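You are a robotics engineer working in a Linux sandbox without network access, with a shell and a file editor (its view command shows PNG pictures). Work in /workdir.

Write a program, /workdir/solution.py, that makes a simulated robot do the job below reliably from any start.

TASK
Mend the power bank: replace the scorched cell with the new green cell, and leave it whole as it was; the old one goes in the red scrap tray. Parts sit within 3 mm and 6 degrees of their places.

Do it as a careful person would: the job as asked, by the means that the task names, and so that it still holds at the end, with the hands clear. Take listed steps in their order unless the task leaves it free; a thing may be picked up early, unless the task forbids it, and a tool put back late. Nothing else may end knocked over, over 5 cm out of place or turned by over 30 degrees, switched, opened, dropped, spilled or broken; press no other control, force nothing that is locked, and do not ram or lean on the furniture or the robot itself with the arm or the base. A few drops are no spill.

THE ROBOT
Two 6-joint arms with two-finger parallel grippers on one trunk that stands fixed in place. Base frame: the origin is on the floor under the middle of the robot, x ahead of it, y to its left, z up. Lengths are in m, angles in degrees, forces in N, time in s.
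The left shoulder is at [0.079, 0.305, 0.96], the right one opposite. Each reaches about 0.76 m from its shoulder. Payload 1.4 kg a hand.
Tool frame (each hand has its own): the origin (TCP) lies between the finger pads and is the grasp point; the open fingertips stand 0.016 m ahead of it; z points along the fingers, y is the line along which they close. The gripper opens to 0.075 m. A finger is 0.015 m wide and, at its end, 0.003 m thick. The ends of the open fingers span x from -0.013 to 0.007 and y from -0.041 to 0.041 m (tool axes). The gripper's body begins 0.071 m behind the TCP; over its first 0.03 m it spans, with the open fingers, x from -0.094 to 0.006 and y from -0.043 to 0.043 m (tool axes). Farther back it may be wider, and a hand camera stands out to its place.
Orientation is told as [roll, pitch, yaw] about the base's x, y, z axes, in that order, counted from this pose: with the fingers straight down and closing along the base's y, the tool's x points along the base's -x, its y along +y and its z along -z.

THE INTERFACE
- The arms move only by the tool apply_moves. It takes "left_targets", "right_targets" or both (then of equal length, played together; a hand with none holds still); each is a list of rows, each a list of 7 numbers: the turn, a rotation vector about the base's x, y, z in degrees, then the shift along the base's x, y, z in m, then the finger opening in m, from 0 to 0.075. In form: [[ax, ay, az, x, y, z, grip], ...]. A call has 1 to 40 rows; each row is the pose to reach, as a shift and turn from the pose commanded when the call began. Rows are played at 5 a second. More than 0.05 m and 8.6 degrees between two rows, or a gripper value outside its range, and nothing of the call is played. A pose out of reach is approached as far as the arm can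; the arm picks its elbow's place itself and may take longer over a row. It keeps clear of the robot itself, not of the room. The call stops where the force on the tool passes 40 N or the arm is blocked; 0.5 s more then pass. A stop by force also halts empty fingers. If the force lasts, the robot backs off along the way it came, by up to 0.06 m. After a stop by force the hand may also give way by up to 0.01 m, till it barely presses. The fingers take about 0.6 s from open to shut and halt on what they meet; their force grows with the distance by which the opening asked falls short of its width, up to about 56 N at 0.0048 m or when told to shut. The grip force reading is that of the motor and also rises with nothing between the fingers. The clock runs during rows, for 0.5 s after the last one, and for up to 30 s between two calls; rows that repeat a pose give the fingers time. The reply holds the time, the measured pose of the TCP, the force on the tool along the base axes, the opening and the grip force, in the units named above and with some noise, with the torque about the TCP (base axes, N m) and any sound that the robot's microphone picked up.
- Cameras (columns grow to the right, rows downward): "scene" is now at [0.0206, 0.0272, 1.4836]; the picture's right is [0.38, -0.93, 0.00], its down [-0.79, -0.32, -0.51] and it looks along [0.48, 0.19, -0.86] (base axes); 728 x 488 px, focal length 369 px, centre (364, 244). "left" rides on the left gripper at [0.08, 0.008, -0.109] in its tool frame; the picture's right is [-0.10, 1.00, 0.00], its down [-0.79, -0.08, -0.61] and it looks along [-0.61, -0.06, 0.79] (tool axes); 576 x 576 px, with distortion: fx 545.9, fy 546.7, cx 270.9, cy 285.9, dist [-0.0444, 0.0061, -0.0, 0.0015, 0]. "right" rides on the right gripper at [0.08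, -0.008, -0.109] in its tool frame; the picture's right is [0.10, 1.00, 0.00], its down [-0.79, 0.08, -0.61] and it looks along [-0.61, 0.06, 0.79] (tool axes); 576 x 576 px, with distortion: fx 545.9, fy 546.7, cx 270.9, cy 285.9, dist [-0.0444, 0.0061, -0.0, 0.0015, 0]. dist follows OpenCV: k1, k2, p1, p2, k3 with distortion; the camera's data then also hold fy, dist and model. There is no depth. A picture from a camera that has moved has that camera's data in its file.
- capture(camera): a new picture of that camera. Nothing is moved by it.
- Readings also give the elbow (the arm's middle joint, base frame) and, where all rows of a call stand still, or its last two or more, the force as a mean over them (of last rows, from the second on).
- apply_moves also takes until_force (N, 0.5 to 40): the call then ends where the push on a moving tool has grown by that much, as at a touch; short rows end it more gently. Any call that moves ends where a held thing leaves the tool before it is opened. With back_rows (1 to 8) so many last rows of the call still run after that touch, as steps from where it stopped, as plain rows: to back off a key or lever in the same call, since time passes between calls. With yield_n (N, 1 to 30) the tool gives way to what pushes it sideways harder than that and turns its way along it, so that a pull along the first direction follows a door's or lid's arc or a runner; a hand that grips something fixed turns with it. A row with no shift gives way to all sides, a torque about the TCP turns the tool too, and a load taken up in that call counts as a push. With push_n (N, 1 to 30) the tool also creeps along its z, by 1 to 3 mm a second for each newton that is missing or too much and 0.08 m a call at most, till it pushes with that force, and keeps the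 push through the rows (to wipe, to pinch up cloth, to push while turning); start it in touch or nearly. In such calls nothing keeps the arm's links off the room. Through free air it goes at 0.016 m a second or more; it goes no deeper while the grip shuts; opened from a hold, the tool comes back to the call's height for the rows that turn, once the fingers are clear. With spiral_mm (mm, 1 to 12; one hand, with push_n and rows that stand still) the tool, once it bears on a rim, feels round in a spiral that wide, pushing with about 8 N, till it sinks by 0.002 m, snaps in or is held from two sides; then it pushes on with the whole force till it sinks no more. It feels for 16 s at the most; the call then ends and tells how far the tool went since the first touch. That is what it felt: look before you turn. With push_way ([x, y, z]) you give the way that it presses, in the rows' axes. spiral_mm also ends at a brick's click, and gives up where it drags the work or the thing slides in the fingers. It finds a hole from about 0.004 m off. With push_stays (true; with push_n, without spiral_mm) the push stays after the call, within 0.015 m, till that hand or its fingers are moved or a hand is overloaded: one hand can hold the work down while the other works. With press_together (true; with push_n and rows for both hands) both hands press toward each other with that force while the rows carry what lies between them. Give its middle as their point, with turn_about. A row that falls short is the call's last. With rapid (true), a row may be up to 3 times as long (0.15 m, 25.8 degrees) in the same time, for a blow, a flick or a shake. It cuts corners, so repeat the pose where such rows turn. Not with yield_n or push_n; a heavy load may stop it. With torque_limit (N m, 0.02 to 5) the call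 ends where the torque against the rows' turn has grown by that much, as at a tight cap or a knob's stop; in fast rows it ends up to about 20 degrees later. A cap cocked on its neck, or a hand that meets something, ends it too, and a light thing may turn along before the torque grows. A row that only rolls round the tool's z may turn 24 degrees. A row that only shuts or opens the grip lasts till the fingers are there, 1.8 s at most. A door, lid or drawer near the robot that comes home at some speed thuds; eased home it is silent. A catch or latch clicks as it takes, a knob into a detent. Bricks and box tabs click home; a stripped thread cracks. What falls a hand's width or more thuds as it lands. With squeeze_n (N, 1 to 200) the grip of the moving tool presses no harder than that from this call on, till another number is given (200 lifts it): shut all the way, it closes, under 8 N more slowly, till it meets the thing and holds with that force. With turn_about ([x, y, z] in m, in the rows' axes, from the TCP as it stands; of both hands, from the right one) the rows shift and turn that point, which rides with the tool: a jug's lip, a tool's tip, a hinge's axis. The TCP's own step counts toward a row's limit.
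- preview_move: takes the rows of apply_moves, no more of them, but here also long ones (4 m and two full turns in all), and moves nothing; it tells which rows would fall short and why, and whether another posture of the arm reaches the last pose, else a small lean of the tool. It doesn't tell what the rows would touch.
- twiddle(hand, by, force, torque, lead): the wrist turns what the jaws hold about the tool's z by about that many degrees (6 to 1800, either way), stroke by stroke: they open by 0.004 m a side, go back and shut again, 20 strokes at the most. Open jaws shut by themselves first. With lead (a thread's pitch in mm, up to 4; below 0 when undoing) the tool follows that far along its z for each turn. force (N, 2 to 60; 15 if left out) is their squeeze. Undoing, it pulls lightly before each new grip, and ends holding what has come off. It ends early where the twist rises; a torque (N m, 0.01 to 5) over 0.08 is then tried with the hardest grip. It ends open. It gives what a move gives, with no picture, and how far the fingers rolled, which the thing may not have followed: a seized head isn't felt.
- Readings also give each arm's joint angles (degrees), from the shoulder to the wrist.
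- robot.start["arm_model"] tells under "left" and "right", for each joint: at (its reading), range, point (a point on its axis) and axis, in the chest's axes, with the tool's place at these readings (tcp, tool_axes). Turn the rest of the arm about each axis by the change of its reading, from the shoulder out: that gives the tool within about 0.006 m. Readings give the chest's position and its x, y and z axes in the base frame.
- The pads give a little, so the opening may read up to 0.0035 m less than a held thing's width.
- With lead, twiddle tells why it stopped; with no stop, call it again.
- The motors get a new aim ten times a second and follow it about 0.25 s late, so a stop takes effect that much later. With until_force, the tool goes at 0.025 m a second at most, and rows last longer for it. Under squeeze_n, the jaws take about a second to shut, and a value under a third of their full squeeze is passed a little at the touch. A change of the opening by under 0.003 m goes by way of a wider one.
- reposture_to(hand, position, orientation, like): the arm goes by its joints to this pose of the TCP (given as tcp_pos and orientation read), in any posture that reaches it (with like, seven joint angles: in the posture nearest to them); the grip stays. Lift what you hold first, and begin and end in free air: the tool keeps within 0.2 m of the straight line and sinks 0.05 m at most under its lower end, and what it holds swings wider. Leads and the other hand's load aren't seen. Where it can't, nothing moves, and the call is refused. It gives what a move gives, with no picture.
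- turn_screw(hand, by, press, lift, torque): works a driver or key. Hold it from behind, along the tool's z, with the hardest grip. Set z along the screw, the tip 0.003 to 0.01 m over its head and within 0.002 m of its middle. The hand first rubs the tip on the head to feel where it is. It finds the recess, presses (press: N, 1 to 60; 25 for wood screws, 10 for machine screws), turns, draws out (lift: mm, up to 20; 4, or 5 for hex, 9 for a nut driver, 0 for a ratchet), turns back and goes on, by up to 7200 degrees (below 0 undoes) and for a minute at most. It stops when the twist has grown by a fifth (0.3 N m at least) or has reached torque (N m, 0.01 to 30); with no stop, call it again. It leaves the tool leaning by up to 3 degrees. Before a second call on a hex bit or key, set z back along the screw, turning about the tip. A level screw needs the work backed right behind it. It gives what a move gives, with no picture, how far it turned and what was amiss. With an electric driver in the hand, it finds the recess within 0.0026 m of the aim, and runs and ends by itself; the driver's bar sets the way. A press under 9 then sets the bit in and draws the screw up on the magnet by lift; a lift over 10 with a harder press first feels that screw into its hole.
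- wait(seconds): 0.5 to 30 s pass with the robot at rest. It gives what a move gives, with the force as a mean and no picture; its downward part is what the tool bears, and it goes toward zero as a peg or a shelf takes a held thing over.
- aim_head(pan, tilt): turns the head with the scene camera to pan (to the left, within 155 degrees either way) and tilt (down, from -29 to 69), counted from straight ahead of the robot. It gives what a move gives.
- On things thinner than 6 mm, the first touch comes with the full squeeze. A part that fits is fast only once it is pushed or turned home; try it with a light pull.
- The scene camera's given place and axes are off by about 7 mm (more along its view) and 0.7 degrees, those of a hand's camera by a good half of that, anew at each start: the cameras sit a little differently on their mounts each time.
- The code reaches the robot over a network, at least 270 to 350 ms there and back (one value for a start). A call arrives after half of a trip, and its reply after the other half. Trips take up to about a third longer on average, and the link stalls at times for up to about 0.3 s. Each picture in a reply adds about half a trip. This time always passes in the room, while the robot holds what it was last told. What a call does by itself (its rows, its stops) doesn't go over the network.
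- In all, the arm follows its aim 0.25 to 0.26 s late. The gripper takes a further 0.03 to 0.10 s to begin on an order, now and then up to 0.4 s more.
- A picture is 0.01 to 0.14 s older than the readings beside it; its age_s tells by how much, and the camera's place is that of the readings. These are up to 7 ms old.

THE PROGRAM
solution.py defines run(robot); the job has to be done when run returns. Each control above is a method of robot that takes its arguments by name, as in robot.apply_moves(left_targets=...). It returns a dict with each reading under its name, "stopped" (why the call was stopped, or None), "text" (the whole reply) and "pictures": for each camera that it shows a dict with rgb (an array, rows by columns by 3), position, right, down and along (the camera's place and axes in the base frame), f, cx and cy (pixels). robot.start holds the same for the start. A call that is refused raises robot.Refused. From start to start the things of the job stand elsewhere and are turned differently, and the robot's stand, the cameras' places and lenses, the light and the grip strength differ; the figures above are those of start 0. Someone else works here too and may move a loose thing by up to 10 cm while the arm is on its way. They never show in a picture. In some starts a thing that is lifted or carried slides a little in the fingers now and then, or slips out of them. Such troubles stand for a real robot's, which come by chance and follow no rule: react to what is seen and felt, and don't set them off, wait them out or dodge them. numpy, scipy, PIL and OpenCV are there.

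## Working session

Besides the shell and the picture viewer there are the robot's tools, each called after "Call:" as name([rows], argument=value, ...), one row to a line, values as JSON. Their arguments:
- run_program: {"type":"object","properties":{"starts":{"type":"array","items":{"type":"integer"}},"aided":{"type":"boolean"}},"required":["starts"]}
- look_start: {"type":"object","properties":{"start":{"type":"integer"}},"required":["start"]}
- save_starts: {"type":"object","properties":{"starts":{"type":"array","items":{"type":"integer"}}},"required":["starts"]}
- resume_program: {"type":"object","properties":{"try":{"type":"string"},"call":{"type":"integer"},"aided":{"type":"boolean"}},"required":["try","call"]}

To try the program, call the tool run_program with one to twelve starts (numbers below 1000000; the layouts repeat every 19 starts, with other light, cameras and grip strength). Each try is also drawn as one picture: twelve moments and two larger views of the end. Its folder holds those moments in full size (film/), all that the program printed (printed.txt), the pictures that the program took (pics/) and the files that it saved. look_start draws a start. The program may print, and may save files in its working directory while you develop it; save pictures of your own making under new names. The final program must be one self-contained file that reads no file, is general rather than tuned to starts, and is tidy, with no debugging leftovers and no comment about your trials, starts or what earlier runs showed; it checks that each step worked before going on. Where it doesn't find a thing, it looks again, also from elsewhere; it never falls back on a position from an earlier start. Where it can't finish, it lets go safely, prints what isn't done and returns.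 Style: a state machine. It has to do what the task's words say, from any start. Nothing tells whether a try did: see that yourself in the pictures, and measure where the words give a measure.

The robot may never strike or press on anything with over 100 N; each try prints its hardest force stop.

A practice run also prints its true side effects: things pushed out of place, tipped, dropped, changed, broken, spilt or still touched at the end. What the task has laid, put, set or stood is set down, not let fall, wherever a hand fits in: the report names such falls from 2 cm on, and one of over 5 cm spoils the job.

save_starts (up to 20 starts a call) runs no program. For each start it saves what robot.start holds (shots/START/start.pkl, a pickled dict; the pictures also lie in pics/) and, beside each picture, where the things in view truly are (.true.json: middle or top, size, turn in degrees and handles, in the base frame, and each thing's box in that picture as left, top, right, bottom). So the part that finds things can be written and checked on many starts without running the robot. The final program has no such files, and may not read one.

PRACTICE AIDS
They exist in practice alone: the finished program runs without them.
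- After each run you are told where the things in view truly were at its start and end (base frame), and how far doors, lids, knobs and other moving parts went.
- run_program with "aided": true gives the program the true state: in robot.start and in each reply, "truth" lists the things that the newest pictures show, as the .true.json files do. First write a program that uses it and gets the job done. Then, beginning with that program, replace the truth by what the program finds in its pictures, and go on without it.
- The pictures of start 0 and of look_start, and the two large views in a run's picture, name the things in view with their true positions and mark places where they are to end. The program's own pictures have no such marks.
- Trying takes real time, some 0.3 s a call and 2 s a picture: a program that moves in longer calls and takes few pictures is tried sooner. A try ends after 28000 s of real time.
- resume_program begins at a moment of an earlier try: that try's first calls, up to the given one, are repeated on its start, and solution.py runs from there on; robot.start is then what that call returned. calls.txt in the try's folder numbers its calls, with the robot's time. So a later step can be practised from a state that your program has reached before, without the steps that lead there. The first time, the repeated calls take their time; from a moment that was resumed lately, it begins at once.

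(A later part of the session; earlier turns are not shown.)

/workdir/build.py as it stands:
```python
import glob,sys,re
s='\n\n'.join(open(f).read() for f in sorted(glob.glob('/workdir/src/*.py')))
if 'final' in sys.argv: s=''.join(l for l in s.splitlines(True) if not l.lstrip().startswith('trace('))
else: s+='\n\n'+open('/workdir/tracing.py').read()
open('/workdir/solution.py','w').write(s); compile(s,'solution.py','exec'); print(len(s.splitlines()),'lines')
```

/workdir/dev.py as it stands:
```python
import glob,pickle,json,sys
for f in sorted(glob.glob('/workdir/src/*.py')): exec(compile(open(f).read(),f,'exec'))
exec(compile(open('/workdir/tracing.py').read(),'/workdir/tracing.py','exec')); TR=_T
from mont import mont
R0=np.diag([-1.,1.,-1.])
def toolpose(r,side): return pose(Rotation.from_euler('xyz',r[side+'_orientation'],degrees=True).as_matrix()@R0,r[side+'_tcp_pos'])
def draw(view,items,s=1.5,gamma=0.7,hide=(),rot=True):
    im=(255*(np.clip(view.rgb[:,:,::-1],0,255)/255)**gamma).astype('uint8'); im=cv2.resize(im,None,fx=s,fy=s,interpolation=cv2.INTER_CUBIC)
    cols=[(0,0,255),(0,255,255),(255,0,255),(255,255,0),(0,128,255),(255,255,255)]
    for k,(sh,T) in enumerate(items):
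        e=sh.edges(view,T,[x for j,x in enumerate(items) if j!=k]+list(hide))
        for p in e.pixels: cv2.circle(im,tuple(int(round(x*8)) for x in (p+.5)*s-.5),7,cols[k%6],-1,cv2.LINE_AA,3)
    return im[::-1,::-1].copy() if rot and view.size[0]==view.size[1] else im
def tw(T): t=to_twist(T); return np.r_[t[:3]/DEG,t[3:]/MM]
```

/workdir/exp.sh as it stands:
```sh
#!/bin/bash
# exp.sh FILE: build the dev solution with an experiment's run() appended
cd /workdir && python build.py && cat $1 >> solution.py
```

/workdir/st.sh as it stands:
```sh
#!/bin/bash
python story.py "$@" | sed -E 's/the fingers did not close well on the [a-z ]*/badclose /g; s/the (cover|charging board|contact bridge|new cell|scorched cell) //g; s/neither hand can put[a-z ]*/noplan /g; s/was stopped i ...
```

```bash
cd /workdir; awk '$1>=103 && $1<=112' runs/032_start339/log.txt | sed 's/  */ /g' | cut -c1-200; sed -n 140,172p runs/031_start339/calls.txt | tr '\n' ';'; grep -h "plan new cell" runs/0{24,27,29,32}*/log.txt | wc -l; grep -l "holds the" runs/0{24,27,29,32}*/log.txt;  grep -c "rock" runs/0{24,27,29,32}*/log.txt | grep -v ":0"
```

```text
 103 vise 0.86 149 corr [ 0.2 0.01 -0.08 -0.07 0.1 -0.63] creep [ 1.04 -0.48 -0.24] q [ 23. 30. 97. 39. 87. -16.]
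 103 measure scorched cell False 0.52 50 [-0.02 0.1 -0.07 -1.04 0.69 0.57] mid [ 48.71 -115.03 37.62] TRUE [ 48.79 -115.26 37. ] yaw 6.0 tilt 0
 103 sightings scorched cell | +z0 s1.13 m0.52 [ 49. -115. 38.] | +z0 s1.13 m0.53 [ 49. -115. 37.] TRUE [ 48.79 -115.26 37. ] yaw 6.0 tilt 0
 103 == step_done scorched cell in the scrap tray cpu 26
 103 == next_step scorched cell in the scrap tray cpu 26
 103 == choose new cell in the power bank cpu 26
 103 plan new cell 5.6 left tool z [ 0.55 0.15 -0.82] at [-7.71 0. 64.86] goal +z0 [ 0. 0. 0. 10. 0. 21.]
 103 == approach new cell in the power bank cpu 35
 103 travel left 0.0 [25.56 16.06 35.6 ]
 104 mv l 14 t 220.7 [185.5 -82.5 104.3] F [-1.3, 0.8, -1.1] gap 40.0 0.0 
 105 vise 0.0 0 corr [-0. 0. -0. -0. 0. -0.] creep [ 1.17 -0.36 -0.58] q [25. 50. 70. 24. 87. -4.]
 105 measure new cell True 0.79 73 [-0.28 -0.01 -0.13 2.61 0.37 -1.15] mid [239.82 -69.14 31.56] TRUE [240.42 -67.88 33. ] yaw 120.0 tilt 0
 106 mv l 7 t 223.5 [220.6 -74.2 74.2] F [-1.5, 1.0, 0.2] gap 40.0 0.1 
 107 vise 0.0 0 corr [-0. 0. 0. 0. 0. -0.] creep [ 0.84 -0.53 -0.58] q [25. 62. 53. 28. 87. -4.]
 107 measure new cell True 0.7 80 [-0.17 -0.11 -0.09 0.24 -0.44 -0.14] mid [240.08 -69.43 31.42] TRUE [240.42 -67.88 33. ] yaw 120.0 tilt 0
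 108 mv l 4 t 225.8 [232.2 -70.3 64.6] F [-3.6, 1.4, 0.9] gap 40.0 0.0 
 109 mv l 2 t 227.1 [232.4 -71. 63.7] F [1.1, 0.7, 0.1] gap 40.0 0.0 
 109 == grasp new cell in the power bank cpu 35
 110 mv l 5 t 228.9 [232.1 -71.1 62.5] F [-0.3, 0.0, -0.9] gap 17.3 31.1 
 110 too high -1.14
 110 == lift new cell in the power bank cpu 35
 111 mv l 8 t 231.4 [230.2 -71.9 75.8] F [0.1, -0.2, -0.8] gap 17.3 30.7 
 112 hold new cell 0.78 [ 0.23 -0.51 -0.19 -0.85 0.09 -0.4 ] 0.78 [ 0.21 -0.54 -0.24 -0.85 0.09 -0.41] mid [238.44 -70.15 45.48] TRUE [238.29 -70. 46. ] yaw 120.0 tilt 1
 112 vise 0.0 0 corr [-0. 0. -0. -0. 0. -0.] creep [ 1. -0.33 -0.54] q [25. 68. 42. 36. 87. -4.]
 112 == replan new cell in the power bank cpu 35
140 285.8 s capture;141 287.4 s aim_head;142 287.7 s capture;143 294.5 s apply_moves;144 294.9 s capture;145 297.0 s apply_moves;146 298.2 s apply_moves;147 298.6 s capture;148 303.0 s apply_moves;149 303.4 s capture;150 305.0 s apply_moves;151 306.2 s apply_moves;152 307.4 s apply_moves;153 309.5 s apply_moves;154 311.5 s apply_moves;155 313.8 s apply_moves;156 316.0 s apply_moves;157 318.1 s apply_moves;158 319.5 s apply_moves;159 320.7 s apply_moves;160 322.6 s apply_moves;161 325.0 s apply_moves;162 325.3 s capture;163 331.7 s apply_moves;164 333.0 s aim_head;165 333.3 s capture;166 343.3 s apply_moves;167 343.6 s capture;168 346.6 s apply_moves;169 346.9 s capture;170 348.9 s apply_moves;171 350.2 s apply_moves;172 351.4 s apply_moves;145
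runs/027_start256/log.txt
runs/024_start200/log.txt:10
runs/024_start214/log.txt:1
runs/027_start261/log.txt:1
runs/029_start296/log.txt:1
runs/029_start302/log.txt:1
runs/032_start333/log.txt:1
runs/032_start343/log.txt:1
```

```bash
cd /workdir; grep -B22 -A6 "holds the" runs/027_start256/log.txt | sed 's/  */ /g' | cut -c1-200; grep -B14 -A10 "rock" runs/032_start333/log.txt | sed 's/  */ /g' | cut -c1-170
```

```text
 102 == approach scorched cell in the scrap tray cpu 140
 102 travel left 8.51 [-1.62 -4.24 7.7 ]
 102 TROUBLE there is no clear way for the left arm
 102 == recover scorched cell in the scrap tray cpu 143
 102 == next_step scorched cell in the scrap tray cpu 143
 102 == choose scorched cell in the scrap tray cpu 143
 102 plan scorched cell 17.54 left tool z [-0.26 0. -0.97] at [-4.98 0. 63.99] goal +z0 [ 0. -1. 160. -170. -63. -1.]
 102 == step_done scorched cell in the scrap tray cpu 184
 102 == next_step scorched cell in the scrap tray cpu 184
 102 == choose new cell in the power bank cpu 184
 102 plan new cell 1.97 left tool z [ 0.26 0. -0.97] at [-4.98 0. 63.99] goal +z0 [ 0. 0. 0. 10. 0. 21.]
 102 == approach new cell in the power bank cpu 197
 102 travel left 4.98 [-1.62 -1.62 34.13]
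 103 mv l 28 t 275.2 [172.2 33.6 115.7] F [-5.5, 0.8, 0.6] gap 39.1 0.1 
 104 vise 0.0 0 corr [ 0. 0. -0. 0. 0. 0.] creep [ 0.96 0.19 -0.25] q [ 6. 49. 64. 55. 83. -39.]
 104 measure new cell True 0.84 79 [-0.71 -0.11 -0.31 2.8 1.79 -1.2 ] mid [211.45 36.26 31.47] TRUE [210.72 36.77 33. ] yaw 139.0 tilt 0
 105 mv l 8 t 278.4 [197. 36.9 75.6] F [-1.9, 0.0, -0.7] gap 39.1 0.0 
 106 vise 0.0 0 corr [ 0. 0. -0. 0. 0. 0.] creep [ 0.9 -0.37 -0.14] q [ 8. 58. 57. 53. 83. -38.]
 106 measure new cell True 0.78 89 [-0.2 -0.4 0.53 0.34 0.18 0.59] mid [211.56 36.56 32.06] TRUE [210.72 36.77 33. ] yaw 139.0 tilt 0
 107 mv l 3 t 280.8 [205.8 36.9 62.8] F [-1.9, 0.4, -1.3] gap 39.1 0.1 
 108 mv l 2 t 282.1 [207. 37.5 64.4] F [4.4, 0.1, 0.2] gap 39.1 0.0 
 109 mv l 2 t 283.4 [204.3 35. 57.6] F [1.4, 0.4, -0.2] gap 39.1 0.1 
 109 TROUBLE something holds the left arm back
 109 == recover new cell in the power bank cpu 200
 109 == next_step new cell in the power bank cpu 200
 109 == choose new cell in the power bank cpu 200
 109 plan new cell 2.21 left tool z [ 0.26 0.05 -0.96] at [-4.98 0. 63.99] goal +z0 [ 0. 0. 0. 10. 0. 21.]
 109 == approach new cell in the power bank cpu 212
 109 travel left 3.48 [-0.76 -0.76 34.13]
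 231 insert 62.0 [-0.03 -0.13 -0.05 -0.05 0.02 61.51]
 232 mv l 5 t 448.1 [ -5.7 -0.1 161.7] F [-0.4, 0.7, 0.6] gap 29.5 31.9 
 232 insert 55.8 [-0.1 -0.07 0.02 0.11 -0.11 56.85]
 233 mv l 6 t 450.3 [ -5.1 0.2 158.3] F [0.1, 0.8, -0.2] gap 29.5 31.7 
 233 insert 49.6 [ 0.01 -0.21 0.03 0.85 0.33 53.44]
 234 mv l 8 t 452.7 [ -5.5 -0.1 150.8] F [0.0, 0.8, -0.4] gap 29.5 32.6 
 234 insert 43.4 [-0.07 -0.07 0.12 0.33 -0.09 45.9 ]
 235 mv l 7 t 455.1 [ -5.6 -0.1 144.2] F [0.0, -0.6, 0.4] gap 29.5 32.0 
 235 insert 37.2 [-0.01 -0.1 0.15 0.19 -0.04 39.3 ]
 236 mv l 7 t 457.4 [ -5.4 -0. 137.5] F [0.3, -0.2, -0.2] gap 29.5 32.0 
 236 insert 31.0 [-0.03 -0.14 0.14 0.49 0.03 32.64]
 237 mv l 7 t 459.8 [ -5.3 0.1 133.9] F [-0.5, -0.2, -0.1] gap 29.5 32.7 
 237 insert 24.8 [ 0.01 -0.19 0.15 0.65 0.2 29.07]
 238 mv l 15 t 463.7 [ -6.9 -0.4 130.1] F [-1.2, 0.4, -1.0] gap 29.5 32.2 
 238 rock 1.5 [ 0.02 0.16 0.27 -1.4 -0.24 25.16]
 239 mv l 6 t 465.7 [ -6.4 -1. 126. ] F [-0.9, 0.3, -0.2] gap 29.5 32.3 
 239 insert 18.6 [ 0.18 -0.03 0.16 -0.62 -0.68 21.1 ]
 240 mv l 7 t 468.0 [ -5.9 -0.7 120.6] F [-0.8, -0.1, -0.2] gap 29.5 32.1 
 240 insert 12.4 [ 0.11 -0.01 0.18 -0.15 -0.45 15.74]
 241 mv l 8 t 470.5 [ -5.4 -0.2 114.8] F [0.0, 0.2, -0.7] gap 29.5 31.8 
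 241 insert 6.2 [ 0.19 -0.12 0.2 0.48 0.11 9.92]
 242 mv l 8 t 473.0 [ -5.9 -0.4 107.6] F [0.9, 0.0, 0.4] gap 29.5 32.3 
 242 insert 0.0 [ 0.15 0.01 0.11 -0.2 -0.15 2.77]
 242 == press cover in the power bank cpu 57
 243 mv l 3 t 474.5 [ -6.3 0.2 106.1] F [1.2, -0.5, 0.8] gap 29.5 32.0 
```

```bash
cd /workdir; ./exp.sh e5.py; echo 'NDROPS=4' >> solution.py
```

```text
2070 lines
```

Call:
run_program(starts=[312,352,353,354,355,357,358,359,361,362,363,367], aided=true)

```text
start 312: the program ran to its end; ended at 367 s after 115 calls; force stops 0; side effects: none; picture: runs/033_start312/film.png
truly, at the start (base frame, m): new green cell middle [0.582, 0.304, 0.763], turned 3.0 degrees; blue cover middle [0.431, 0.389, 0.807], turned -45.0 degrees; red scrap tray top [0.233, 0.474, 0.734], turned -45.0 degrees; red scrap tray middle [0.233, 0.474, 0.742], turned -45.0 degrees; white cell holder middle [0.509, 0.212, 0.739], turned -45.0 degrees; power bank leaflet middle [0.667, 0.548, 0.863], turned -55.0 degrees
truly, at the end (base frame, m): new green cell middle [0.582, 0.304, 0.763], turned 3.0 degrees; green cell middle [0.454, 0.367, 0.783], turned -45.0 degrees; orange contact bridge middle [0.423, 0.213, 0.734], turned -25.0 degrees; blue cover middle [0.35, 0.308, 0.769], turned -45.0 degrees
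left 6

start 352: the program ran to its end; ended at 740 s after 321 calls; force stops 0; side effects: none; picture: runs/033_start352/film.png
truly, at the start (base frame, m): new green cell middle [0.606, 0.275, 0.763], turned 98.0 degrees; blue cover middle [0.502, 0.247, 0.807], turned -45.0 degrees; red scrap tray top [0.457, 0.122, 0.734], turned 162.0 degrees; red scrap tray middle [0.457, 0.122, 0.742], turned 162.0 degrees; white cell holder middle [0.58, 0.071, 0.739], turned -45.0 degrees
truly, at the end (base frame, m): blue cover middle [0.502, 0.247, 0.807], turned -45.0 degrees; scorched cell middle [0.458, 0.123, 0.767], turned -38.0 degrees; red scrap tray top [0.458, 0.122, 0.734], turned 162.0 degrees
left 0

start 353: the program ran to its end; ended at 1045 s after 441 calls; force stops 0; side effects: none; picture: runs/033_start353/film.png
truly, at the start (base frame, m): new green cell middle [0.489, 0.32, 0.763], turned -81.0 degrees; blue cover middle [0.431, 0.247, 0.807], turned -45.0 degrees; red scrap tray top [0.353, 0.195, 0.734], turned -60.0 degrees; red scrap tray middle [0.353, 0.195, 0.742], turned -60.0 degrees; power bank leaflet middle [0.556, 0.483, 0.863], turned -43.0 degrees; silver lens adapter middle [0.064, 0.594, 0.742], turned -45.0 degrees; white cell holder middle [0.509, 0.071, 0.739], turned -45.0 degrees
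truly, at the end (base frame, m): blue cover middle [0.431, 0.247, 0.807], turned -45.0 degrees; scorched cell middle [0.354, 0.194, 0.767], turned -40.0 degrees; red scrap tray top [0.353, 0.195, 0.734], turned -60.0 degrees; power bank leaflet middle [0.556, 0.483, 0.863], turned -43.0 degrees; red scrap tray middle [0.353, 0.195, 0.742], turned -60.0 degrees
left 0

start 354: the program ran to its end; ended at 872 s after 395 calls; force stops 0; side effects: none; picture: runs/033_start354/film.png
truly, at the start (base frame, m): new green cell middle [0.578, 0.287, 0.763], turned 108.0 degrees; blue cover middle [0.431, 0.318, 0.807], turned -45.0 degrees; red scrap tray top [0.233, 0.403, 0.734], turned -45.0 degrees; red scrap tray middle [0.233, 0.403, 0.742], turned -45.0 degrees; white cell holder middle [0.509, 0.141, 0.739], turned -45.0 degrees; power bank leaflet middle [0.626, 0.455, 0.863], turned -41.0 degrees
truly, at the end (base frame, m): blue cover middle [0.431, 0.318, 0.807], turned -45.0 degrees
left 0

start 355: the program ran to its end; ended at 1189 s after 503 calls; force stops 0; side effects: none; picture: runs/033_start355/film.png
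truly, at the start (base frame, m): new green cell middle [0.366, -0.136, 0.763], turned 108.0 degrees; blue cover middle [0.48, -0.03, 0.807], turned -90.0 degrees; red scrap tray top [0.4, 0.17, 0.734], turned -90.0 degrees; white cell holder middle [0.41, -0.21, 0.739], turned -90.0 degrees; red scrap tray middle [0.4, 0.17, 0.742], turned -90.0 degrees
truly, at the end (base frame, m): new green cell middle [0.577, 0.104, 0.739], turned -149.0 degrees; orange contact bridge middle [0.324, -0.254, 0.734], turned -90.0 degrees; charging board middle [0.524, -0.217, 0.738], turned -90.0 degrees; white cell holder middle [0.41, -0.21, 0.739], turned -90.0 degrees
left 4

start 357: the program ran to its end; ended at 895 s after 391 calls; force stops 0; side effects: none; picture: runs/033_start357/film.png
truly, at the start (base frame, m): new green cell middle [0.449, -0.176, 0.763], turned 121.0 degrees; blue cover middle [0.53, -0.18, 0.807], turned -90.0 degrees; red scrap tray top [0.45, 0.02, 0.734], turned -90.0 degrees; red scrap tray middle [0.45, 0.02, 0.742], turned -90.0 degrees; white cell holder middle [0.46, -0.36, 0.739], turned -90.0 degrees
truly, at the end (base frame, m): new green cell middle [0.53, -0.19, 0.783], turned -1.0 degrees; blue cover middle [0.53, -0.18, 0.807], turned -90.0 degrees; red scrap tray top [0.449, 0.02, 0.734], turned -90.0 degrees; white cell holder middle [0.46, -0.36, 0.739], turned -90.0 degrees; red column knob middle [0.6, 0.325, 0.739], turned -90.0 degrees; red scrap tray middle [0.449, 0.02, 0.742], turned -90.0 degrees
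left 0

start 358: the program ran to its end; ended at 303 s after 94 calls; force stops 0; side effects: none; picture: runs/033_start358/film.png
truly, at the start (base frame, m): new green cell middle [0.624, 0.029, 0.763], turned 75.0 degrees; blue cover middle [0.502, 0.247, 0.807], turned -45.0 degrees; red scrap tray top [0.453, 0.131, 0.734], turned -78.0 degrees; red scrap tray middle [0.453, 0.131, 0.742], turned -78.0 degrees; white cell holder middle [0.58, 0.071, 0.739], turned -45.0 degrees
truly, at the end (base frame, m): new green cell middle [0.624, 0.029, 0.763], turned 75.0 degrees; orange contact bridge middle [0.598, 0.336, 0.734], turned -58.0 degrees; blue cover middle [0.482, 0.419, 0.769], turned -45.0 degrees
left 6

start 359: the program ran to its end; ended at 576 s after 233 calls; force stops 0; side effects: none; picture: runs/033_start359/film.png
truly, at the start (base frame, m): new green cell middle [0.405, -0.122, 0.763], turned -22.0 degrees; blue cover middle [0.48, -0.13, 0.807], turned -90.0 degrees; red scrap tray top [0.4, 0.07, 0.734], turned -90.0 degrees; white cell holder middle [0.41, -0.31, 0.739], turned -90.0 degrees; red scrap tray middle [0.4, 0.07, 0.742], turned -90.0 degrees; power bank leaflet middle [0.668, -0.146, 0.863], turned -93.0 degrees
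truly, at the end (base frame, m): new green cell middle [0.48, -0.141, 0.783], turned -22.0 degrees; charging board middle [0.331, -0.179, 0.738], turned -90.0 degrees; blue cover middle [0.48, -0.398, 0.769], turned -120.0 degrees; red scrap tray top [0.4, 0.07, 0.734], turned -90.0 degrees; white cell holder middle [0.41, -0.31, 0.739], turned -90.0 degrees; red column knob middle [0.55, 0.375, 0.739], turned -90.0 degrees; red scrap tray middle [0.4, 0.07, 0.742], turned -90.0 degrees
left 3

start 361: the program ran to its end; ended at 760 s after 346 calls; force stops 0; side effects: none; picture: runs/033_start361/film.png
truly, at the start (base frame, m): new green cell middle [0.456, 0.149, 0.763], turned -107.0 degrees; blue cover middle [0.467, 0.283, 0.807], turned -45.0 degrees; red scrap tray top [0.269, 0.368, 0.734], turned -45.0 degrees; red scrap tray middle [0.269, 0.368, 0.742], turned -45.0 degrees; white cell holder middle [0.544, 0.106, 0.739], turned -45.0 degrees; power bank leaflet middle [0.614, 0.468, 0.863], turned -50.0 degrees
truly, at the end (base frame, m): blue cover middle [0.467, 0.283, 0.807], turned -45.0 degrees; power bank leaflet middle [0.614, 0.468, 0.863], turned -50.0 degrees
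left 0

start 362: the program ran to its end; ended at 595 s after 214 calls; force stops 0; side effects: none; picture: runs/033_start362/film.png
truly, at the start (base frame, m): new green cell middle [0.495, 0.121, 0.763], turned 28.0 degrees; blue cover middle [0.48, -0.03, 0.807], turned -90.0 degrees; red scrap tray top [0.354, -0.076, 0.734], turned 15.0 degrees; red scrap tray middle [0.354, -0.076, 0.742], turned 15.0 degrees; white cell holder middle [0.41, -0.21, 0.739], turned -90.0 degrees
truly, at the end (base frame, m): new green cell middle [0.48, -0.041, 0.783], turned 74.0 degrees; orange contact bridge middle [0.432, -0.097, 0.734], turned -91.0 degrees; blue cover middle [0.513, -0.247, 0.769], turned -90.0 degrees; red scrap tray top [0.354, -0.077, 0.734], turned 15.0 degrees; white cell holder middle [0.41, -0.21, 0.739], turned -90.0 degrees; red scrap tray middle [0.354, -0.077, 0.742], turned 15.0 degrees
left 3

start 363: the program ran to its end; ended at 810 s after 362 calls; force stops 0; side effects: none; picture: runs/033_start363/film.png
truly, at the start (base frame, m): new green cell middle [0.457, 0.403, 0.763], turned 137.0 degrees; blue cover middle [0.431, 0.247, 0.807], turned -45.0 degrees; red scrap tray top [0.233, 0.332, 0.734], turned -45.0 degrees; red scrap tray middle [0.233, 0.332, 0.742], turned -45.0 degrees; silver lens adapter middle [0.064, 0.594, 0.742], turned -45.0 degrees; power bank leaflet middle [0.584, 0.496, 0.863], turned -53.0 degrees; zoom lens middle [0.007, 0.651, 0.776], turned -45.0 degrees; white cell holder middle [0.509, 0.071, 0.739], turned -45.0 degrees
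truly, at the end (base frame, m): blue cover middle [0.431, 0.247, 0.807], turned -45.0 degrees; power bank leaflet middle [0.584, 0.496, 0.863], turned -53.0 degrees
left 0

start 367: the program ran to its end; ended at 955 s after 402 calls; force stops 0; side effects: none; picture: runs/033_start367/film.png
truly, at the start (base frame, m): new green cell middle [0.43, 0.131, 0.763], turned 168.0 degrees; blue cover middle [0.431, 0.247, 0.807], turned -45.0 degrees; red scrap tray top [0.233, 0.332, 0.734], turned -45.0 degrees; red scrap tray middle [0.233, 0.332, 0.742], turned -45.0 degrees; white cell holder middle [0.509, 0.071, 0.739], turned -45.0 degrees; power bank leaflet middle [0.635, 0.406, 0.863], turned -64.0 degrees; silver lens adapter middle [0.064, 0.594, 0.742], turned -45.0 degrees
truly, at the end (base frame, m): blue cover middle [0.431, 0.247, 0.807], turned -45.0 degrees
left 0
```

```bash
cd /workdir; ./st.sh 033 | cut -c1-900
```

```text
# 033_start312 cpu 682 
  25 DROP down cover [-2 -103 84] !26 slip (+z0 m0.92 [-14 -114 39]) l2>+z0 
  92 DROP down contact bridge [125 -143 51] !93 slip (-z0 m0.91 [118 -131 4]) !103 noplan (-z0 m0.92 [118 -130 4]) (-z0 m0.91 [119 -130 4])
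# 033_start352 cpu 144 (+z0 m0.69 [58 92 32]) l2>+z0 
  49 DROP lift charging board [1 0 117] !50 slip (+z0 m0.87 [0 0 104]) l4>+z0 
  90 DROP lift contact bridge [-0 -0 102] !91 slip (+z0 m0.96 [0 0 90]) l4>+z0 (+z0 m0.51 [56 -119 38]) l3>+z0 
  152 DROP lift new cell [52 93 37] !153 slip (+z0 m0.82 [50 90 32]) l3>+z0 (+z0 m0.61 [54 90 31]) l1>+z0 
  209 DROP lift contact bridge [-183 37 42] !210 slip (+z0 m0.87 [-182 37 5]) l2>+z0
# 033_start353 cpu 281 
  49 DROP down charging board [113 -139 55] !50 slip (+z0 m0.88 [114 -142 9]) l2>+z0 !66 gone (+z0 m0.88 [158 -201 10]) r5>+z0 
  113 DROP lift contact bridge [0 -2 113] !114 slip (+z0 m0.96 [1 -0 90]) l4>+z0 (+z0 m0.55 [-17 -92 37]) l2>+z0 
  178 DROP lift new cell [-10 91 69] !179 slip (+y0 m0.80 [-53 87 9]) l4>+z0 (+x0 m0.85 [-107 90 8]) l26>+z0 (+z0 m0.77 [-88 101 32]) l2>+z0 (+z0 m0.69 [-88 101 32]) l1>+z0 
  328 DROP seat contact bridge [-2 -1 110] !329 slip (+z0 m0.93 [-1 -0 106]) l1>+z0
# 033_start354 cpu 215 
  85 DROP lift scorched cell [9 0 88] !86 slip (-y0 m0.72 [110 80 9]) l55>+x0 (+x0 m0.73 [247 13 10]) l23>+x0 (+x0 m0.54 [-204 -75 21]) l2>+z0 
  231 DROP lift contact bridge [151 -152 42] !232 slip (+z0 m0.90 [152 -151 5]) l2>+z0 
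  289 DROP seat charging board [-0 -1 111] !290 slip (+z0 m0.84 [0 0 104]) l4>+z0 
  349 DROP seat cover [0 -1 148] !350 slip (+z0 m0.87 [-0 1 78]) l1>+z0
# 033_start355 cpu 425 
  48 DROP lift charging board [0 -0 113] !49 slip (+z0 m0.82 [1 0 105]) r6>+z0 !69 badclose (+z0 m0.85 [1 -0 106]) r6>+z0 
  115 DROP lift contact bridge [0 0 107] !116 slip (+z0 m0.96 [0 0 91]) r6>+z0 !138 badclose (+z0 m0.96 [1 0 91]) r7>+z0 (+z0 m0.62 [-208 -73 36]) r3>+z0 
  214 DROP seat new cell [12 -2 93] !215 slip (-y0 m0.79 [-9 122 9]) r23>-y0 SHOVE@235 (-y0 m0.81 [-83 115 8]) l79>+x0 !267 a place is out of the left arm's reach (+x0 m0.82 [-133 93 13]) l79>+x0 (+x0 m0.84 [-135 98 12]) l79>+x0 (+x0 m0.81 [-133 98 10]) l79>+x0 (+x0 m0.82 [-135 99 11]) l79>+x0 (+x0 m0.85 [-136 100 13]) l79>+x0 (+x0 m0.84 [-135 103 11]) l79>+x0 (+x0 m0.81 [-135 98 10]) l79>+x0 (+x0 m0.81 [-136 99 10]) l79>+x0
# 033_start357 cpu 221 
  99 DROP down scorched cell [-194 -83 82] !100 slip (-y6 m0.58 [-209 -88 14]) r25>+x0 (+x0 m0.61 [-199 -79 16]) r6>+z0 
  140 DROP lift new cell [-3 -80 63] !141 slip (-y9 m0.87 [18 -124 15]) r35>+z0 (+z0 m0.87 [-80 -111 33]) r6>+z0 
  270 DROP seat charging board [-1 1 117] !271 slip (+z0 m0.84 [0 0 104]) r6>+z0 
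  339 DROP seat cover [-2 -1 146] !340 slip !342 the way is out of the right arm's reach (+z0 m0.85 [0 0 78]) r10>+z0
# 033_start358 cpu 388 
  64 DROP lift contact bridge [1 1 121] !65 slip (+z0 m0.87 [241 -70 34]) !81 noplan (-z0 m0.90 [6 131 4]) (-z0 m0.90 [6 131 4])
# 033_start359 cpu 440 
  25 DROP down cover [233 -4 84] !26 slip (+z0 m0.76 [272 -10 38]) r2>+z0 
  68 DROP lift charging board [-0 -0 128] !69 slip (+z0 m0.85 [1 0 105]) r4>+z0 (+z0 m0.53 [-208 -80 37]) r2>+z0 
  210 DROP seat contact bridge [0 4 118] !211 slip (-z0 m0.81 [-0 63 4]) !221 noplan (-z0 m0.92 [0 63 5]) (-z0 m0.93 [0 63 4])
# 033_start361 cpu 128 
  47 DROP down charging board [-123 55 56] !48 slip (+z0 m0.91 [-124 54 8]) l4>+z0 
  87 DROP lift contact bridge [-1 0 124] !88 slip (+z0 m0.95 [0 0 90]) l4>+z0 
  159 DROP lift new cell [88 -101 54] !160 slip (+z0 m0.88 [86 -101 33]) l2>+z0 
  293 DROP seat cover [1 -2 149] !294 slip (+z0 m0.88 [0 -0 78]) l1>+z0
# 033_start362 cpu 395 !43 badclose 
  103 DROP down scorched cell [43 -106 79] !104 slip (+z0 m0.60 [14 -2 53]) r5>+z0 !117 gone (+z0 m0.62 [14 -2 53]) r6>+z0 (+y1 m0.61 [61 -147 27]) r23>+x0 (+z0 m0.67 [-153 16 32]) r4>+z0 
  185 DROP seat contact bridge [-1 -2 116] !186 slip (-z0 m0.87 [66 -48 4]) !202 noplan (-z0 m0.88 [67 -48 4]) (-z0 m0.89 [66 -48 4])
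# 033_start363 cpu 154 
  22 DROP lift cover [-1 -1 117] !23 slip (+z0 m0.81 [-2 -1 79]) l3>+z0 
  93 DROP down contact bridge [146 -155 49] !94 slip (+z0 m0.91 [148 -163 5]) l2>+z0 !109 gone (+z0 m0.91 [243 -167 5]) l5>+z0 (+z0 m0.67 [-92 128 33]) l4>+z0 !211 badclose (+z0 m0.78 [174 72 4]) l5>+z0 
  264 DROP lift charging board [-179 51 37] !265 slip (+z0 m0.89 [-179 51 10]) l3>+z0 
  312 DROP lift cover [4 -117 45] !313 slip (+z0 m0.79 [7 -114 38]) l1>+z0
# 033_start367 cpu 234 
  24 DROP down cover [-121 100 85] !25 slip (+y6 m0.66 [-88 89 19]) l20>-z20 SHOVE@43 (-z0 m0.60 [-4 -126 39]) l59>-x0 (-x0 m0.65 [-132 128 59]) l29>+z0 
  147 DROP down contact bridge [135 -146 52] !148 slip (+z0 m0.91 [136 -140 5]) l2>+z0 
  217 DROP seat new cell [14 -2 79] !218 slip !219 the left arm  2 (left hand): (+z12 m0.86 [6 -0 77]) l3>+z0 
  316 DROP seat charging board [4 1 114] !317 slip (+z0 m0.89 [-2 139 8]) l5>+z0
```

```bash
cd /workdir; ls old; grep -l "somersault" -r old runs/*/solution.py | awk -F/ '{print $2}' | cut -c1-8 | uniq | tr '\n' ' '; grep -n -A22 "def somersault" -r old/src_ctx8 | cut -d- -f3- | cut -c1-170 | head -80; grep -n "somersault" old/src_ctx8/*.py | cut -c1-200
```

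```text
a.txt
b.txt
final_021.py
final_031.py
obs_bank.pkl
obs_bank2.pkl
obs_bank3_0.8.pkl
obs_bank3_1.5.pkl
obs_bank4_0.8.pkl
obs_bank4_1.5.pkl
obs_bank5_2.0.pkl
obs_bank5_2.6.pkl
show1.py
show2.py
src_010
src_ctx4
src_ctx5
src_ctx6
src_ctx7
src_ctx8
src_ctx9
t1.py
t2.py
t3.py
t4.py
t5.py
t6.py
t8.py
tri.py
src_ctx5 src_ctx6 final_02 src_ctx8 src_ctx7 016_star 017_star 018_star 019_star 020_star 021_star 022_star 023_star 024_star 025_star 026_star 027_star old/src_ctx8/30_things.py:218:def somersaults(thickness):
    """The fingers lead one end of an overturned strip over the other, which they keep pressed on the table."""
    end, hinge = np.array([44, 0, 4]) * MM, np.array([-54, 0, 4.5]) * MM
    for grasp in pinches((44, 0, 7), 21.4, (-28, 28), 0, OVERTURNED):
        if grasp.hold[2, 0] < 0:
            way = [shift(*carry(turn_about(hinge, Y * tilt * DEG), end) - end)
                   @ shift(z=np.interp(tilt, (0, 50, 75, 135, 176), (0, thickness - 7, thickness + 2, thickness, 0)) * MM)
                   @ turn_about(end, Y * min(tilt, 56) * DEG) @ inv(grasp.hold) for tilt in range(0, 178, 3)]
            yield Shove(-Z, way, turn_about(hinge, Y * np.pi), grasp.opening, grasp.cost, pinching=True)


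def pushes(part, placed):
    """For each side of the part and some distances, the ways for the fingertips to push it along the table."""
    for quarter, distance in itertools.product(range(4), (0.03, 0.07, 0.12, 0.17)):
        frame = turn(-Z * (part.heading(placed) + quarter * 90 * DEG)) @ placed
        low, high = (bound(carry(frame, part.skin), axis=0) for bound in (np.min, np.max))
        ways = []
        for heading, pitch, roll in itertools.product((0, 90, 180, 270), (-20, 0, 20, 35), (0, -35, 35)):
            tool = turn(X * roll * DEG) @ pointing(heading, pitch)
            opening = 4 * MM if heading % 180 or roll else (high[1] - low[1]) / 2
            hand = carry(tool, hand_skin(round(opening / MM))[0])
            lift, back = 3 * MM - hand[:, 2].min(), carry(tool, BACK_OFF)
            tips, gap = hand[hand[:, 2] + lift < high[2]], 4 * MM + high[2] * max(back[0] / back[2], 0)
old/src_ctx8/30_things.py:218:def somersaults(thickness):
old/src_ctx8/30_things.py:300:    turnovers = itertools.chain(*map(lay_overs, leans), somersaults(max(solid.corners[:, 2].max() for solid in solids) / MM))
```

```bash
cd /workdir; grep -h "left the tool\|slipped out" runs/0{1,2,3}*/printed.txt 2>/dev/null | cut -c1-60 | sort | uniq -c | sort -rn | head -20; cat drops.py | head -30; grep -l "ON_ENDS" runs/*/solution.py | awk -F/ '{print substr($2,1,3)}' | uniq | tr '\n' ' '
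```

```text
      1 line_up: the left arm was stopped in row 9 (left hand): the 
      1 line_up: the left arm was stopped in row 10 (left hand): the
      1 insert: the left arm was stopped in row 5 (left hand): the h
      1 carry_over: the right arm was stopped in row 8 (right hand):
      1 carry_over: the right arm was stopped in row 27 (right hand)
      1 carry_over: the left arm was stopped: stopped in row 25 (lef
      1 carry_over: the left arm was stopped in row 29 (left hand): 
      1 carry_over: the left arm was stopped in row 27 (left hand): 
      1 carry_over: the left arm was stopped in row 25 (left hand): 
      1 carry_over: the left arm was stopped in row 24 (left hand): 
      1 carry_over: the left arm was stopped in row 23 (left hand): 
      1 carry_over: the left arm was stopped in row 21 (left hand): 
# load the looks of the drop experiments as (bench, look, thing, entry)
from dev import *
from rec import load
import types
def cases(pattern='runs/01[5-9]_start*'):
    for d in sorted(glob.glob(pattern)):
        try: D=pickle.load(open(d+'/drops.pkl','rb'))
        except FileNotFoundError: continue
        L=load(d+'/rec.pkl'); b=Bench(types.SimpleNamespace(start=L[0][2])); cells=b.cells
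        for e in D:
            for k,v in e['things'].items():
                t=getattr(b,k); t.pose=v
                if hasattr(t,'seated'): t.seated=v is not None and np.allclose(v,t.seat)
            b.cells=[c for c in cells if any(np.allclose(c.seat,s) for s in e['cells'])]
            b.bare,b.heights=e['bare'],e['heights']
            view=View(L[e['n']][2]['pictures'][e['cam']])
            own=[] if e['cam']=='scene' else [(hand_shape(e['cam'],round(e['gap']/MM*2)/2),inv(e['mount']))]
            doubt=(lambda p,e=e:e['doubt']) if e['cam']=='scene' else (lambda p,e=e:adjoint(inv(p))@e['doubt']@adjoint(inv(p)).T)
            t=[t for t in (b.cover,b.board,b.bridge,b.old,b.new) if t.name==e['name']][0]; t.pose=None; t.last_pose=e['last']
            e['id']=d[5:8]+'/'+d.split('start')[1]+'/'+str(e['n'])
            yield b,Look(view,e['camera'],own,doubt),t,e
def crop(look,e,im=None,s=1,size=300):
    p=look.view.pixels(carry(inv(look.camera),e['true'][0])); r=(55 if e['cam']=='scene' else 200)
    im=(255*(np.clip(look.view.rgb[:,:,::-1],0,255)/255)**.75).astype('uint8') if im is None else im
    c=cv2.resize(cv2.getRectSubPix(im,(int(2*r*s),)*2,tuple((p+.5)*s-.5)),(size,size),interpolation=cv2.INTER_AREA if r*s>size/2 else cv2.INTER_CUBIC)
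    if e['cam']!='scene': c=c[::-1,::-1].copy()
    cv2.putText(c,e['id'],(3,14),0,.5,(0,255,255),1); return c
016 017 018 019 020 021 022 023 024 025 026 027 028 029 030 031 032 033 
```

```bash
cd /workdir; for r in 016 017 018 019 020 022 023 025 026; do ./st.sh $r 2>/dev/null | grep -E "bridge|board" | grep -E "\(-z[0-9]" | sed "s/^/$r/" | cut -c1-330; done | head -24; echo; for r in 010 011 012 013 014 024 027 029 032; do ./st.sh $r 2>/dev/null | grep -E "arm +[0-9]+ \(|slip" | cut -c1-260; done
```

```text
020  46 DROP charging board [-100 42 114] !50 slip (-z0 m0.67 [-102 36 9]) l15>-z0 !63 gone (-z0 m0.68 [-102 35 8]) l15>-z0 (-z0 m0.62 [-99 35 9]) l14>-z0 (-z0 m0.67 [-102 35 9]) l15>-z0 (-z0 m0.68 [-102 35 8]) l16>-z0 (-z0 m0.61 [-99 35 9]) l17>-z0 (-z0 m0.64 [-102 35 9]) l16>-z0 SHOVE@126 (-z0 m0.60 [-90 62 9]) !135 noplan (-y
020  44 DROP charging board [-100 25 95] !49 slip (-z0 m0.66 [-110 39 6]) l19>-z0 SHOVE@65 (-z12 m0.83 [-109 47 4]) l6>-z12 !80 gone (-z12 m0.83 [-111 46 5]) l6>-z12 (-z12 m0.81 [-110 46 5]) l8>-z12 (-z12 m0.82 [-110 46 5]) l9>-z12 (-z12 m0.81 [-110 47 5]) l17>-z12 SHOVE@122 (-z0 m0.70 [-123 60 10]) l5>-z0 SHOVE@142 (-z13 m0.82 
026  106 DROP contact bridge [-94 -116 97] !110 slip (+y1 m0.86 [-93 -138 9]) l11>+z1 SHOVE@133 (-z0 m0.92 [-89 -118 4]) r21>-z0 SHOVE@154 (-z0 m0.92 [-183 -177 5]) r8>-z0 SHOVE@168 (-z0 m0.92 [-204 -190 5]) r7>-z0 SHOVE@185 (-z0 m0.92 [-227 -203 6]) l13>-z0 SHOVE@202 (-z0 m0.87 [-244 -177 -0]) r10>-z0 SHOVE@222 (-z0 m0.92 [-255
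026  94 DROP contact bridge [-56 10 106] !98 slip (-z0 m0.81 [-63 108 5]) l5>-z0 SHOVE@114 (-z0 m0.85 [-92 105 5]) l2>+z0 SHOVE@150 (-z0 m0.82 [-65 109 4]) l5>-z0 SHOVE@166 (-z0 m0.83 [-34 113 4]) l5>-z0 SHOVE@181 (-z0 m0.83 [-7 116 4]) l5>-z0 SHOVE@196 (-z0 m0.83 [22 120 5]) l5>-z0 SHOVE@212 (-z0 m0.84 [51 124 5]) l8>-z0 SHOVE@
026  67 DROP charging board [49 -48 111] !71 slip (-z0 m0.49 [172 -268 10]) !83 noplan (-z0 m0.44 [222 -311 9]) (-z16 m0.89 [386 -344 21])
026  48 DROP charging board [-18 -58 113] !52 slip (-z1 m0.60 [-50 -83 10]) l7>-z1 !66 gone (-z39 m0.71 [-49 -78 12]) l55>+y40 !80 badclose (+y9 m0.77 [-49 -79 15]) l39>+y0 (+y0 m0.70 [-63 -143 6]) l4>+z0 SHOVE@121 !125 the way is out of the left arm's reach SHOVE@131 (+z0 m0.90 [-44 -122 8]) l2>+z0 

# 011_start49 cpu 78 !22 the left arm  29 (left hand) !36 noplan !53 gone
# 011_start50 cpu 59 !71 the left arm  27 (left hand)
# 024_start200 cpu 126 (+z0 m0.88 [54 93 32]) l2>+z0 !74 the left arm  25 (left hand) (+z0 m0.90 [-190 -16 4]) l2>+z0 !89 gone (+z0 m0.80 [-246 -54 4]) l3>+z0 (+z0 m0.50 [57 -120 39]) l3>+z0 (+z0 m0.70 [54 93 32]) l1>+z0 !277 is stuck on its guides
# 024_start201 cpu 114 (+z0 m0.54 [-19 -93 37]) l2>+z0 !120 the left arm  5 (left hand): (+z0 m0.88 [10 -0 53]) l3>+z0 !210 the left arm  10 (left hand) (+z0 m0.90 [-154 85 8]) l3>+z0
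# 024_start205 cpu 174 (+z0 m0.59 [-208 -83 39]) r6>+z0 (+z0 m0.64 [-5 -80 32]) r3>+z0 !160 badclose (+z0 m0.88 [193 42 4]) r4>+z0 !256 the right arm  8 (right hand (+z0 m0.78 [-3 -190 40]) r7>+z0
# 027_start261 cpu 109 !69 the right arm  27 (right han (+z0 m0.92 [-145 -190 6]) r2>+z0 (+z0 m0.50 [-175 -80 39]) r3>+z0 (+z1 m0.69 [102 -202 31]) r3>+z0
```

```bash
cd /workdir; awk '$1>=214' runs/033_start355/log.txt | grep -E "plan new|sightings new|TROUBLE" | sed 's/  */ /g; s/\[ /[/g' | cut -c1-190 | head -40; cat t43.py; cat looks.py | head -50
```

```text
 215 TROUBLE slipped out of the fingers
 223 sightings new cell | -y0 s0.99 m0.84 [-7. 124. 9.] | +z0 s0.99 m0.74 [-8. 109. 33.] TRUE [-8. 121. 9.] yaw 3.0 tilt 90
 225 sightings new cell | -y0 s1.24 m0.79 [-9. 122. 9.] | -y0 s1.24 m0.79 [-9. 122. 9.] TRUE [-8. 121. 9.] yaw 3.0 tilt 90
 225 plan new cell 22.57 right tool z [-0.37 0.52 -0.77] at [-24.02 -10.91 30.25] goal -y0 [-4. 126. -125. -81. 150. 9.]
 242 sightings new cell | -y0 s1.28 m0.87 [-81. 115. 8.] | -z0 s0.99 m0.90 [-80. 99. 32.] TRUE [-81. 113. 9.] yaw 6.0 tilt 90
 244 sightings new cell | -y0 s1.50 m0.81 [-83. 115. 8.] | -y0 s1.49 m0.80 [-83. 115. 8.] TRUE [-81. 113. 9.] yaw 6.0 tilt 90
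 244 plan new cell 78.92 left tool z [0.21 0.61 -0.77] at [11.03 0. 41.71] goal +x0 [-0. -90. -0. -103. 104. 9.]
 251 plan new cell 94.12 left tool z [0.21 0.61 -0.77] at [11.03 0. 41.71] goal +x0 [24. -88. 24. -108. 112. 9.]
 265 == replan new cell in the power bank cpu 244
 267 plan new cell 57.36 left tool z [0.22 0.6 -0.77] at [12.45 0.2 40.2 ] goal +x0 [-0. -90. -0. -103. 104. 9.]
 267 TROUBLE a place is out of the left arm's reach
 269 == replan new cell in the power bank cpu 245
 271 plan new cell 58.37 left tool z [0.21 0.59 -0.78] at [12.45 0.2 40.2 ] goal +x0 [-0. -90. -0. -103. 104. 9.]
 271 TROUBLE a place is out of the left arm's reach
 273 == replan new cell in the power bank cpu 247
 275 plan new cell 74.14 left tool z [0.2 0.58 -0.79] at [12.05 0.03 39.81] goal +x0 [24. -88. 24. -108. 112. 9.]
 288 sightings new cell | +x0 s1.15 m0.87 [-133. 97. 9.] | +x0 s1.11 m0.85 [-133. 95. 12.] TRUE [-131. 94. 9.] yaw -60.0 tilt 90
 290 sightings new cell | +x0 s1.57 m0.82 [-133. 93. 13.] | +x0 s1.55 m0.77 [-131. 94. 10.] TRUE [-131. 94. 9.] yaw -60.0 tilt 90
 290 plan new cell 79.42 left tool z [0.5 0.29 -0.82] at [11.03 0. 41.71] goal +x0 [24. -88. 24. -108. 112. 9.]
 303 == replan new cell in the power bank cpu 264
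 305 plan new cell 73.31 left tool z [0.5 0.28 -0.82] at [10.38 0.04 41.31] goal +x0 [24. -88. 24. -108. 112. 9.]
 316 sightings new cell | +x0 s1.17 m0.87 [-136. 100. 11.] | +x0 s1.15 m0.87 [-136. 102. 9.] TRUE [-135. 99. 9.] yaw -60.0 tilt 90
 318 sightings new cell | +x0 s1.59 m0.84 [-135. 98. 12.] | +x0 s1.59 m0.83 [-135. 98. 12.] TRUE [-135. 99. 9.] yaw -60.0 tilt 90
 318 plan new cell 79.42 left tool z [0.5 0.29 -0.82] at [11.03 0. 41.71] goal +x0 [24. -88. 24. -108. 112. 9.]
 327 == replan new cell in the power bank cpu 278
 329 plan new cell 73.3 left tool z [0.49 0.28 -0.82] at [11.56 0.08 41.19] goal +x0 [24. -88. 24. -108. 112. 9.]
 341 sightings new cell | +x0 s1.21 m0.86 [-135. 100. 9.] | +x0 s1.16 m0.86 [-134. 99. 11.] TRUE [-134. 98. 9.] yaw -60.0 tilt 90
 343 sightings new cell | +x0 s1.59 m0.81 [-133. 98. 10.] | +x0 s1.59 m0.82 [-134. 97. 11.] TRUE [-134. 98. 9.] yaw -60.0 tilt 90
 343 plan new cell 79.43 left tool z [0.5 0.28 -0.82] at [11.03 0. 41.71] goal +x0 [24. -88. 24. -108. 112. 9.]
 353 == replan new cell in the power bank cpu 291
 355 plan new cell 73.33 left tool z [0.49 0.27 -0.83] at [10. 0.1 42.83] goal +x0 [24. -88. 24. -108. 112. 9.]
 367 sightings new cell | +x0 s1.19 m0.89 [-136. 101. 10.] | +x0 s1.18 m0.89 [-137. 102. 9.] TRUE [-135. 100. 9.] yaw -60.0 tilt 90
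 369 sightings new cell | +x0 s1.59 m0.82 [-135. 99. 11.] | +x0 s1.58 m0.82 [-134. 99. 11.] TRUE [-135. 100. 9.] yaw -60.0 tilt 90
 369 plan new cell 79.43 left tool z [0.51 0.29 -0.81] at [11.03 0. 41.71] goal +x0 [24. -88. 24. -108. 112. 9.]
 379 == replan new cell in the power bank cpu 305
 381 plan new cell 73.31 left tool z [0.49 0.28 -0.83] at [10.58 0.05 42.53] goal +x0 [24. -88. 24. -108. 112. 9.]
 395 sightings new cell | +x0 s1.16 m0.86 [-137. 101. 12.] | +x0 s1.14 m0.87 [-137. 104. 9.] TRUE [-136. 101. 9.] yaw -60.0 tilt 90
 397 sightings new cell | +x0 s1.60 m0.85 [-136. 100. 13.] | +x0 s1.59 m0.84 [-136. 100. 13.] TRUE [-136. 101. 9.] yaw -60.0 tilt 90
 397 plan new cell 79.42 left tool z [0.5 0.29 -0.82] at [11.03 0. 41.71] goal +x0 [24. -88. 24. -108. 112. 9.]
 412 == replan new cell in the power bank cpu 318
from t20 import *
from dev import _up
import cProfile,pstats
for b,look,t,e in states(sys.argv[1:]):
    b.discover(look,t); P=Planner(b); t0=time.time()
    picks=P.picks(t,t.pose)
    print(e['id'],t.name,_up(t.pose),(carry(t.pose,t.middle)/MM).round(),'hd',round(t.heading(t.pose)/DEG),len(picks),round(time.time()-t0,1))
    for p in sorted(picks,key=first)[:3]: print('   ',round(p.cost,1),p.arm.side,round(p.grasp.width/MM),round(p.grasp.slack/MM),'toolz',(p.source@inv(p.grasp.hold))[:3,2])
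    if t is b.board:
        places=[(0,t.seat)]; S=P.stopovers(t,places,4); print(time.time()-t0,[(round(p.cost,1),_up(p.goal),carry(p.goal,t.middle)) for p in P.turnovers(t,t.pose)])
        import collections; print(collections.Counter((_up(p),c<np.inf) for c,p in S))
# dump (at run time or in a replay) and reload what a fit saw
import pickle,numpy as np
TH=('plate','tray','cover','board','bridge','old','new')
N={'cover':'blue cover','charging board':'charging board','contact bridge':'orange contact bridge','scorched cell':'scorched cell','new cell':'new green cell','scrap tray':'red scrap tray'}
def dump(f,robot,state,kind,b,t,look,guess=None):
    cam=list(robot.last['pictures'])[0] if robot.last.get('pictures') else None
    c=[x for x in robot.start.get('truth') or [] if x['name']=='blue cover']; u=[x for x in robot.last.get('truth') or [] if x['name']==N.get(t.name) and 'centre' in x]; true=None
    if c and u:
        a=np.radians(c[0]['yaw']); R=np.array([[np.cos(a),np.sin(a),0],[-np.sin(a),np.cos(a),0],[0,0,1]]); true=(R@(np.array(u[0]['centre'])-[*c[0]['centre'][:2],.73]),u[0]['yaw']-c[0]['yaw'],u[0]['tilt'])
    pickle.dump(dict(n=robot.n,cam=cam,state=state,kind=kind,name=t.name,camera=look.camera,doubt=look.doubt(np.eye(4)),guess=guess,true=true,bare=np.packbits(b.bare),inland=b.inland.astype('f2'),heights=b.heights.astype('f2'),cells=[c.seat for c in b.cells],
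        things={k:{a:getattr(getattr(b,k),a) for a in('pose','last_pose','hints','seat','seated') if hasattr(getattr(b,k),a)} for k in TH},
        arms=[{**{k:getattr(a,k) for k in('joints','gap','pose','mount','base','hold','first_hold')},'load':a.load and a.load.name} for a in b.arms]),f); f.flush()
def cases(G,pattern,want=lambda e:True):
    import glob,types,cv2
    def raw(p):
        with open(p,'rb') as f:
            while True:
                try: yield pickle.load(f)
                except EOFError: return
    for d in sorted(glob.glob(f'runs/{pattern}*/looks.pkl')):
        d=d[:-10]; D=[e for e in raw(d+'/looks.pkl') if e.update(id=d[5:8]+'/'+d.split('start')[1]+'/'+str(e['n'])) or want(e)]
        if not D: continue
        L=list(raw(d+'/rec.pkl'))
        def pics(n): return {k:{**p,'rgb':cv2.imdecode(p['rgb'],1)} for k,p in L[n][2]['pictures'].items()}
        b=G['Bench'](types.SimpleNamespace(start={**L[0][2],'pictures':pics(0)})); cells=b.cells; by={getattr(b,k).name:getattr(b,k) for k in TH}
        for e in D:
            for k,v in e['things'].items(): vars(getattr(b,k)).update(v)
            b.cells=[c for c in cells if any(np.allclose(c.seat,s) for s in e['cells'])]
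            b.bare=np.unpackbits(e['bare'])[:62500].reshape(250,250)>0; b.inland=e['inland'].astype(float) if 'inland' in e else np.where(np.linalg.norm(G['GRID'],axis=2)<.2,0,G['depth_within'](~b.bare)); b.heights=e['heights'].astype(float)
            for a,v in zip(b.arms,e['arms']): vars(a).update(v); a.load=by.get(a.load)
            view=G['View'](pics(e['n'])[e['cam']]); inv,adj=G['inv'],G['adjoint']
            if e['cam']=='scene': own=[(s,inv(e['camera'])@p) for a in b.arms for s,p in a.outline()]; doubt=lambda p,e=e:e['doubt']
            else: a=[a for a in b.arms if a.side==e['cam']][0]; own=[(G['hand_shape'](a.side,round(a.gap*2000)/2),inv(a.mount))]; doubt=lambda p,e=e:adj(inv(p))@e['doubt']@adj(inv(p)).T
            yield b,G['Look'](view,e['camera'],own,doubt),by.get(e['name']),e
if __name__=='__main__':
    import sys,types,io,contextlib
    from rec import *
    for p in sys.argv[1:]:
        m=types.ModuleType('sol'); sys.modules['sol']=m; G=m.__dict__
        exec(compile(open(p+'/solution.py').read(),'sol','exec'),G); r=Replay(p+'/rec.pkl'); f=open(p+'/looks.pkl','wb'); st=[None]
        def trace(kind,*a):
            if kind=='state': st[0]=a[1].__name__
            if kind in('measure','sightings'): dump(f,r,st[0],kind,*a[:3],a[3] if kind=='measure' else None)
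        G['trace']=trace
        try:
            with contextlib.redirect_stdout(io.StringIO()): G['Job'](r).run()
        except End as e: print(p,e)
```

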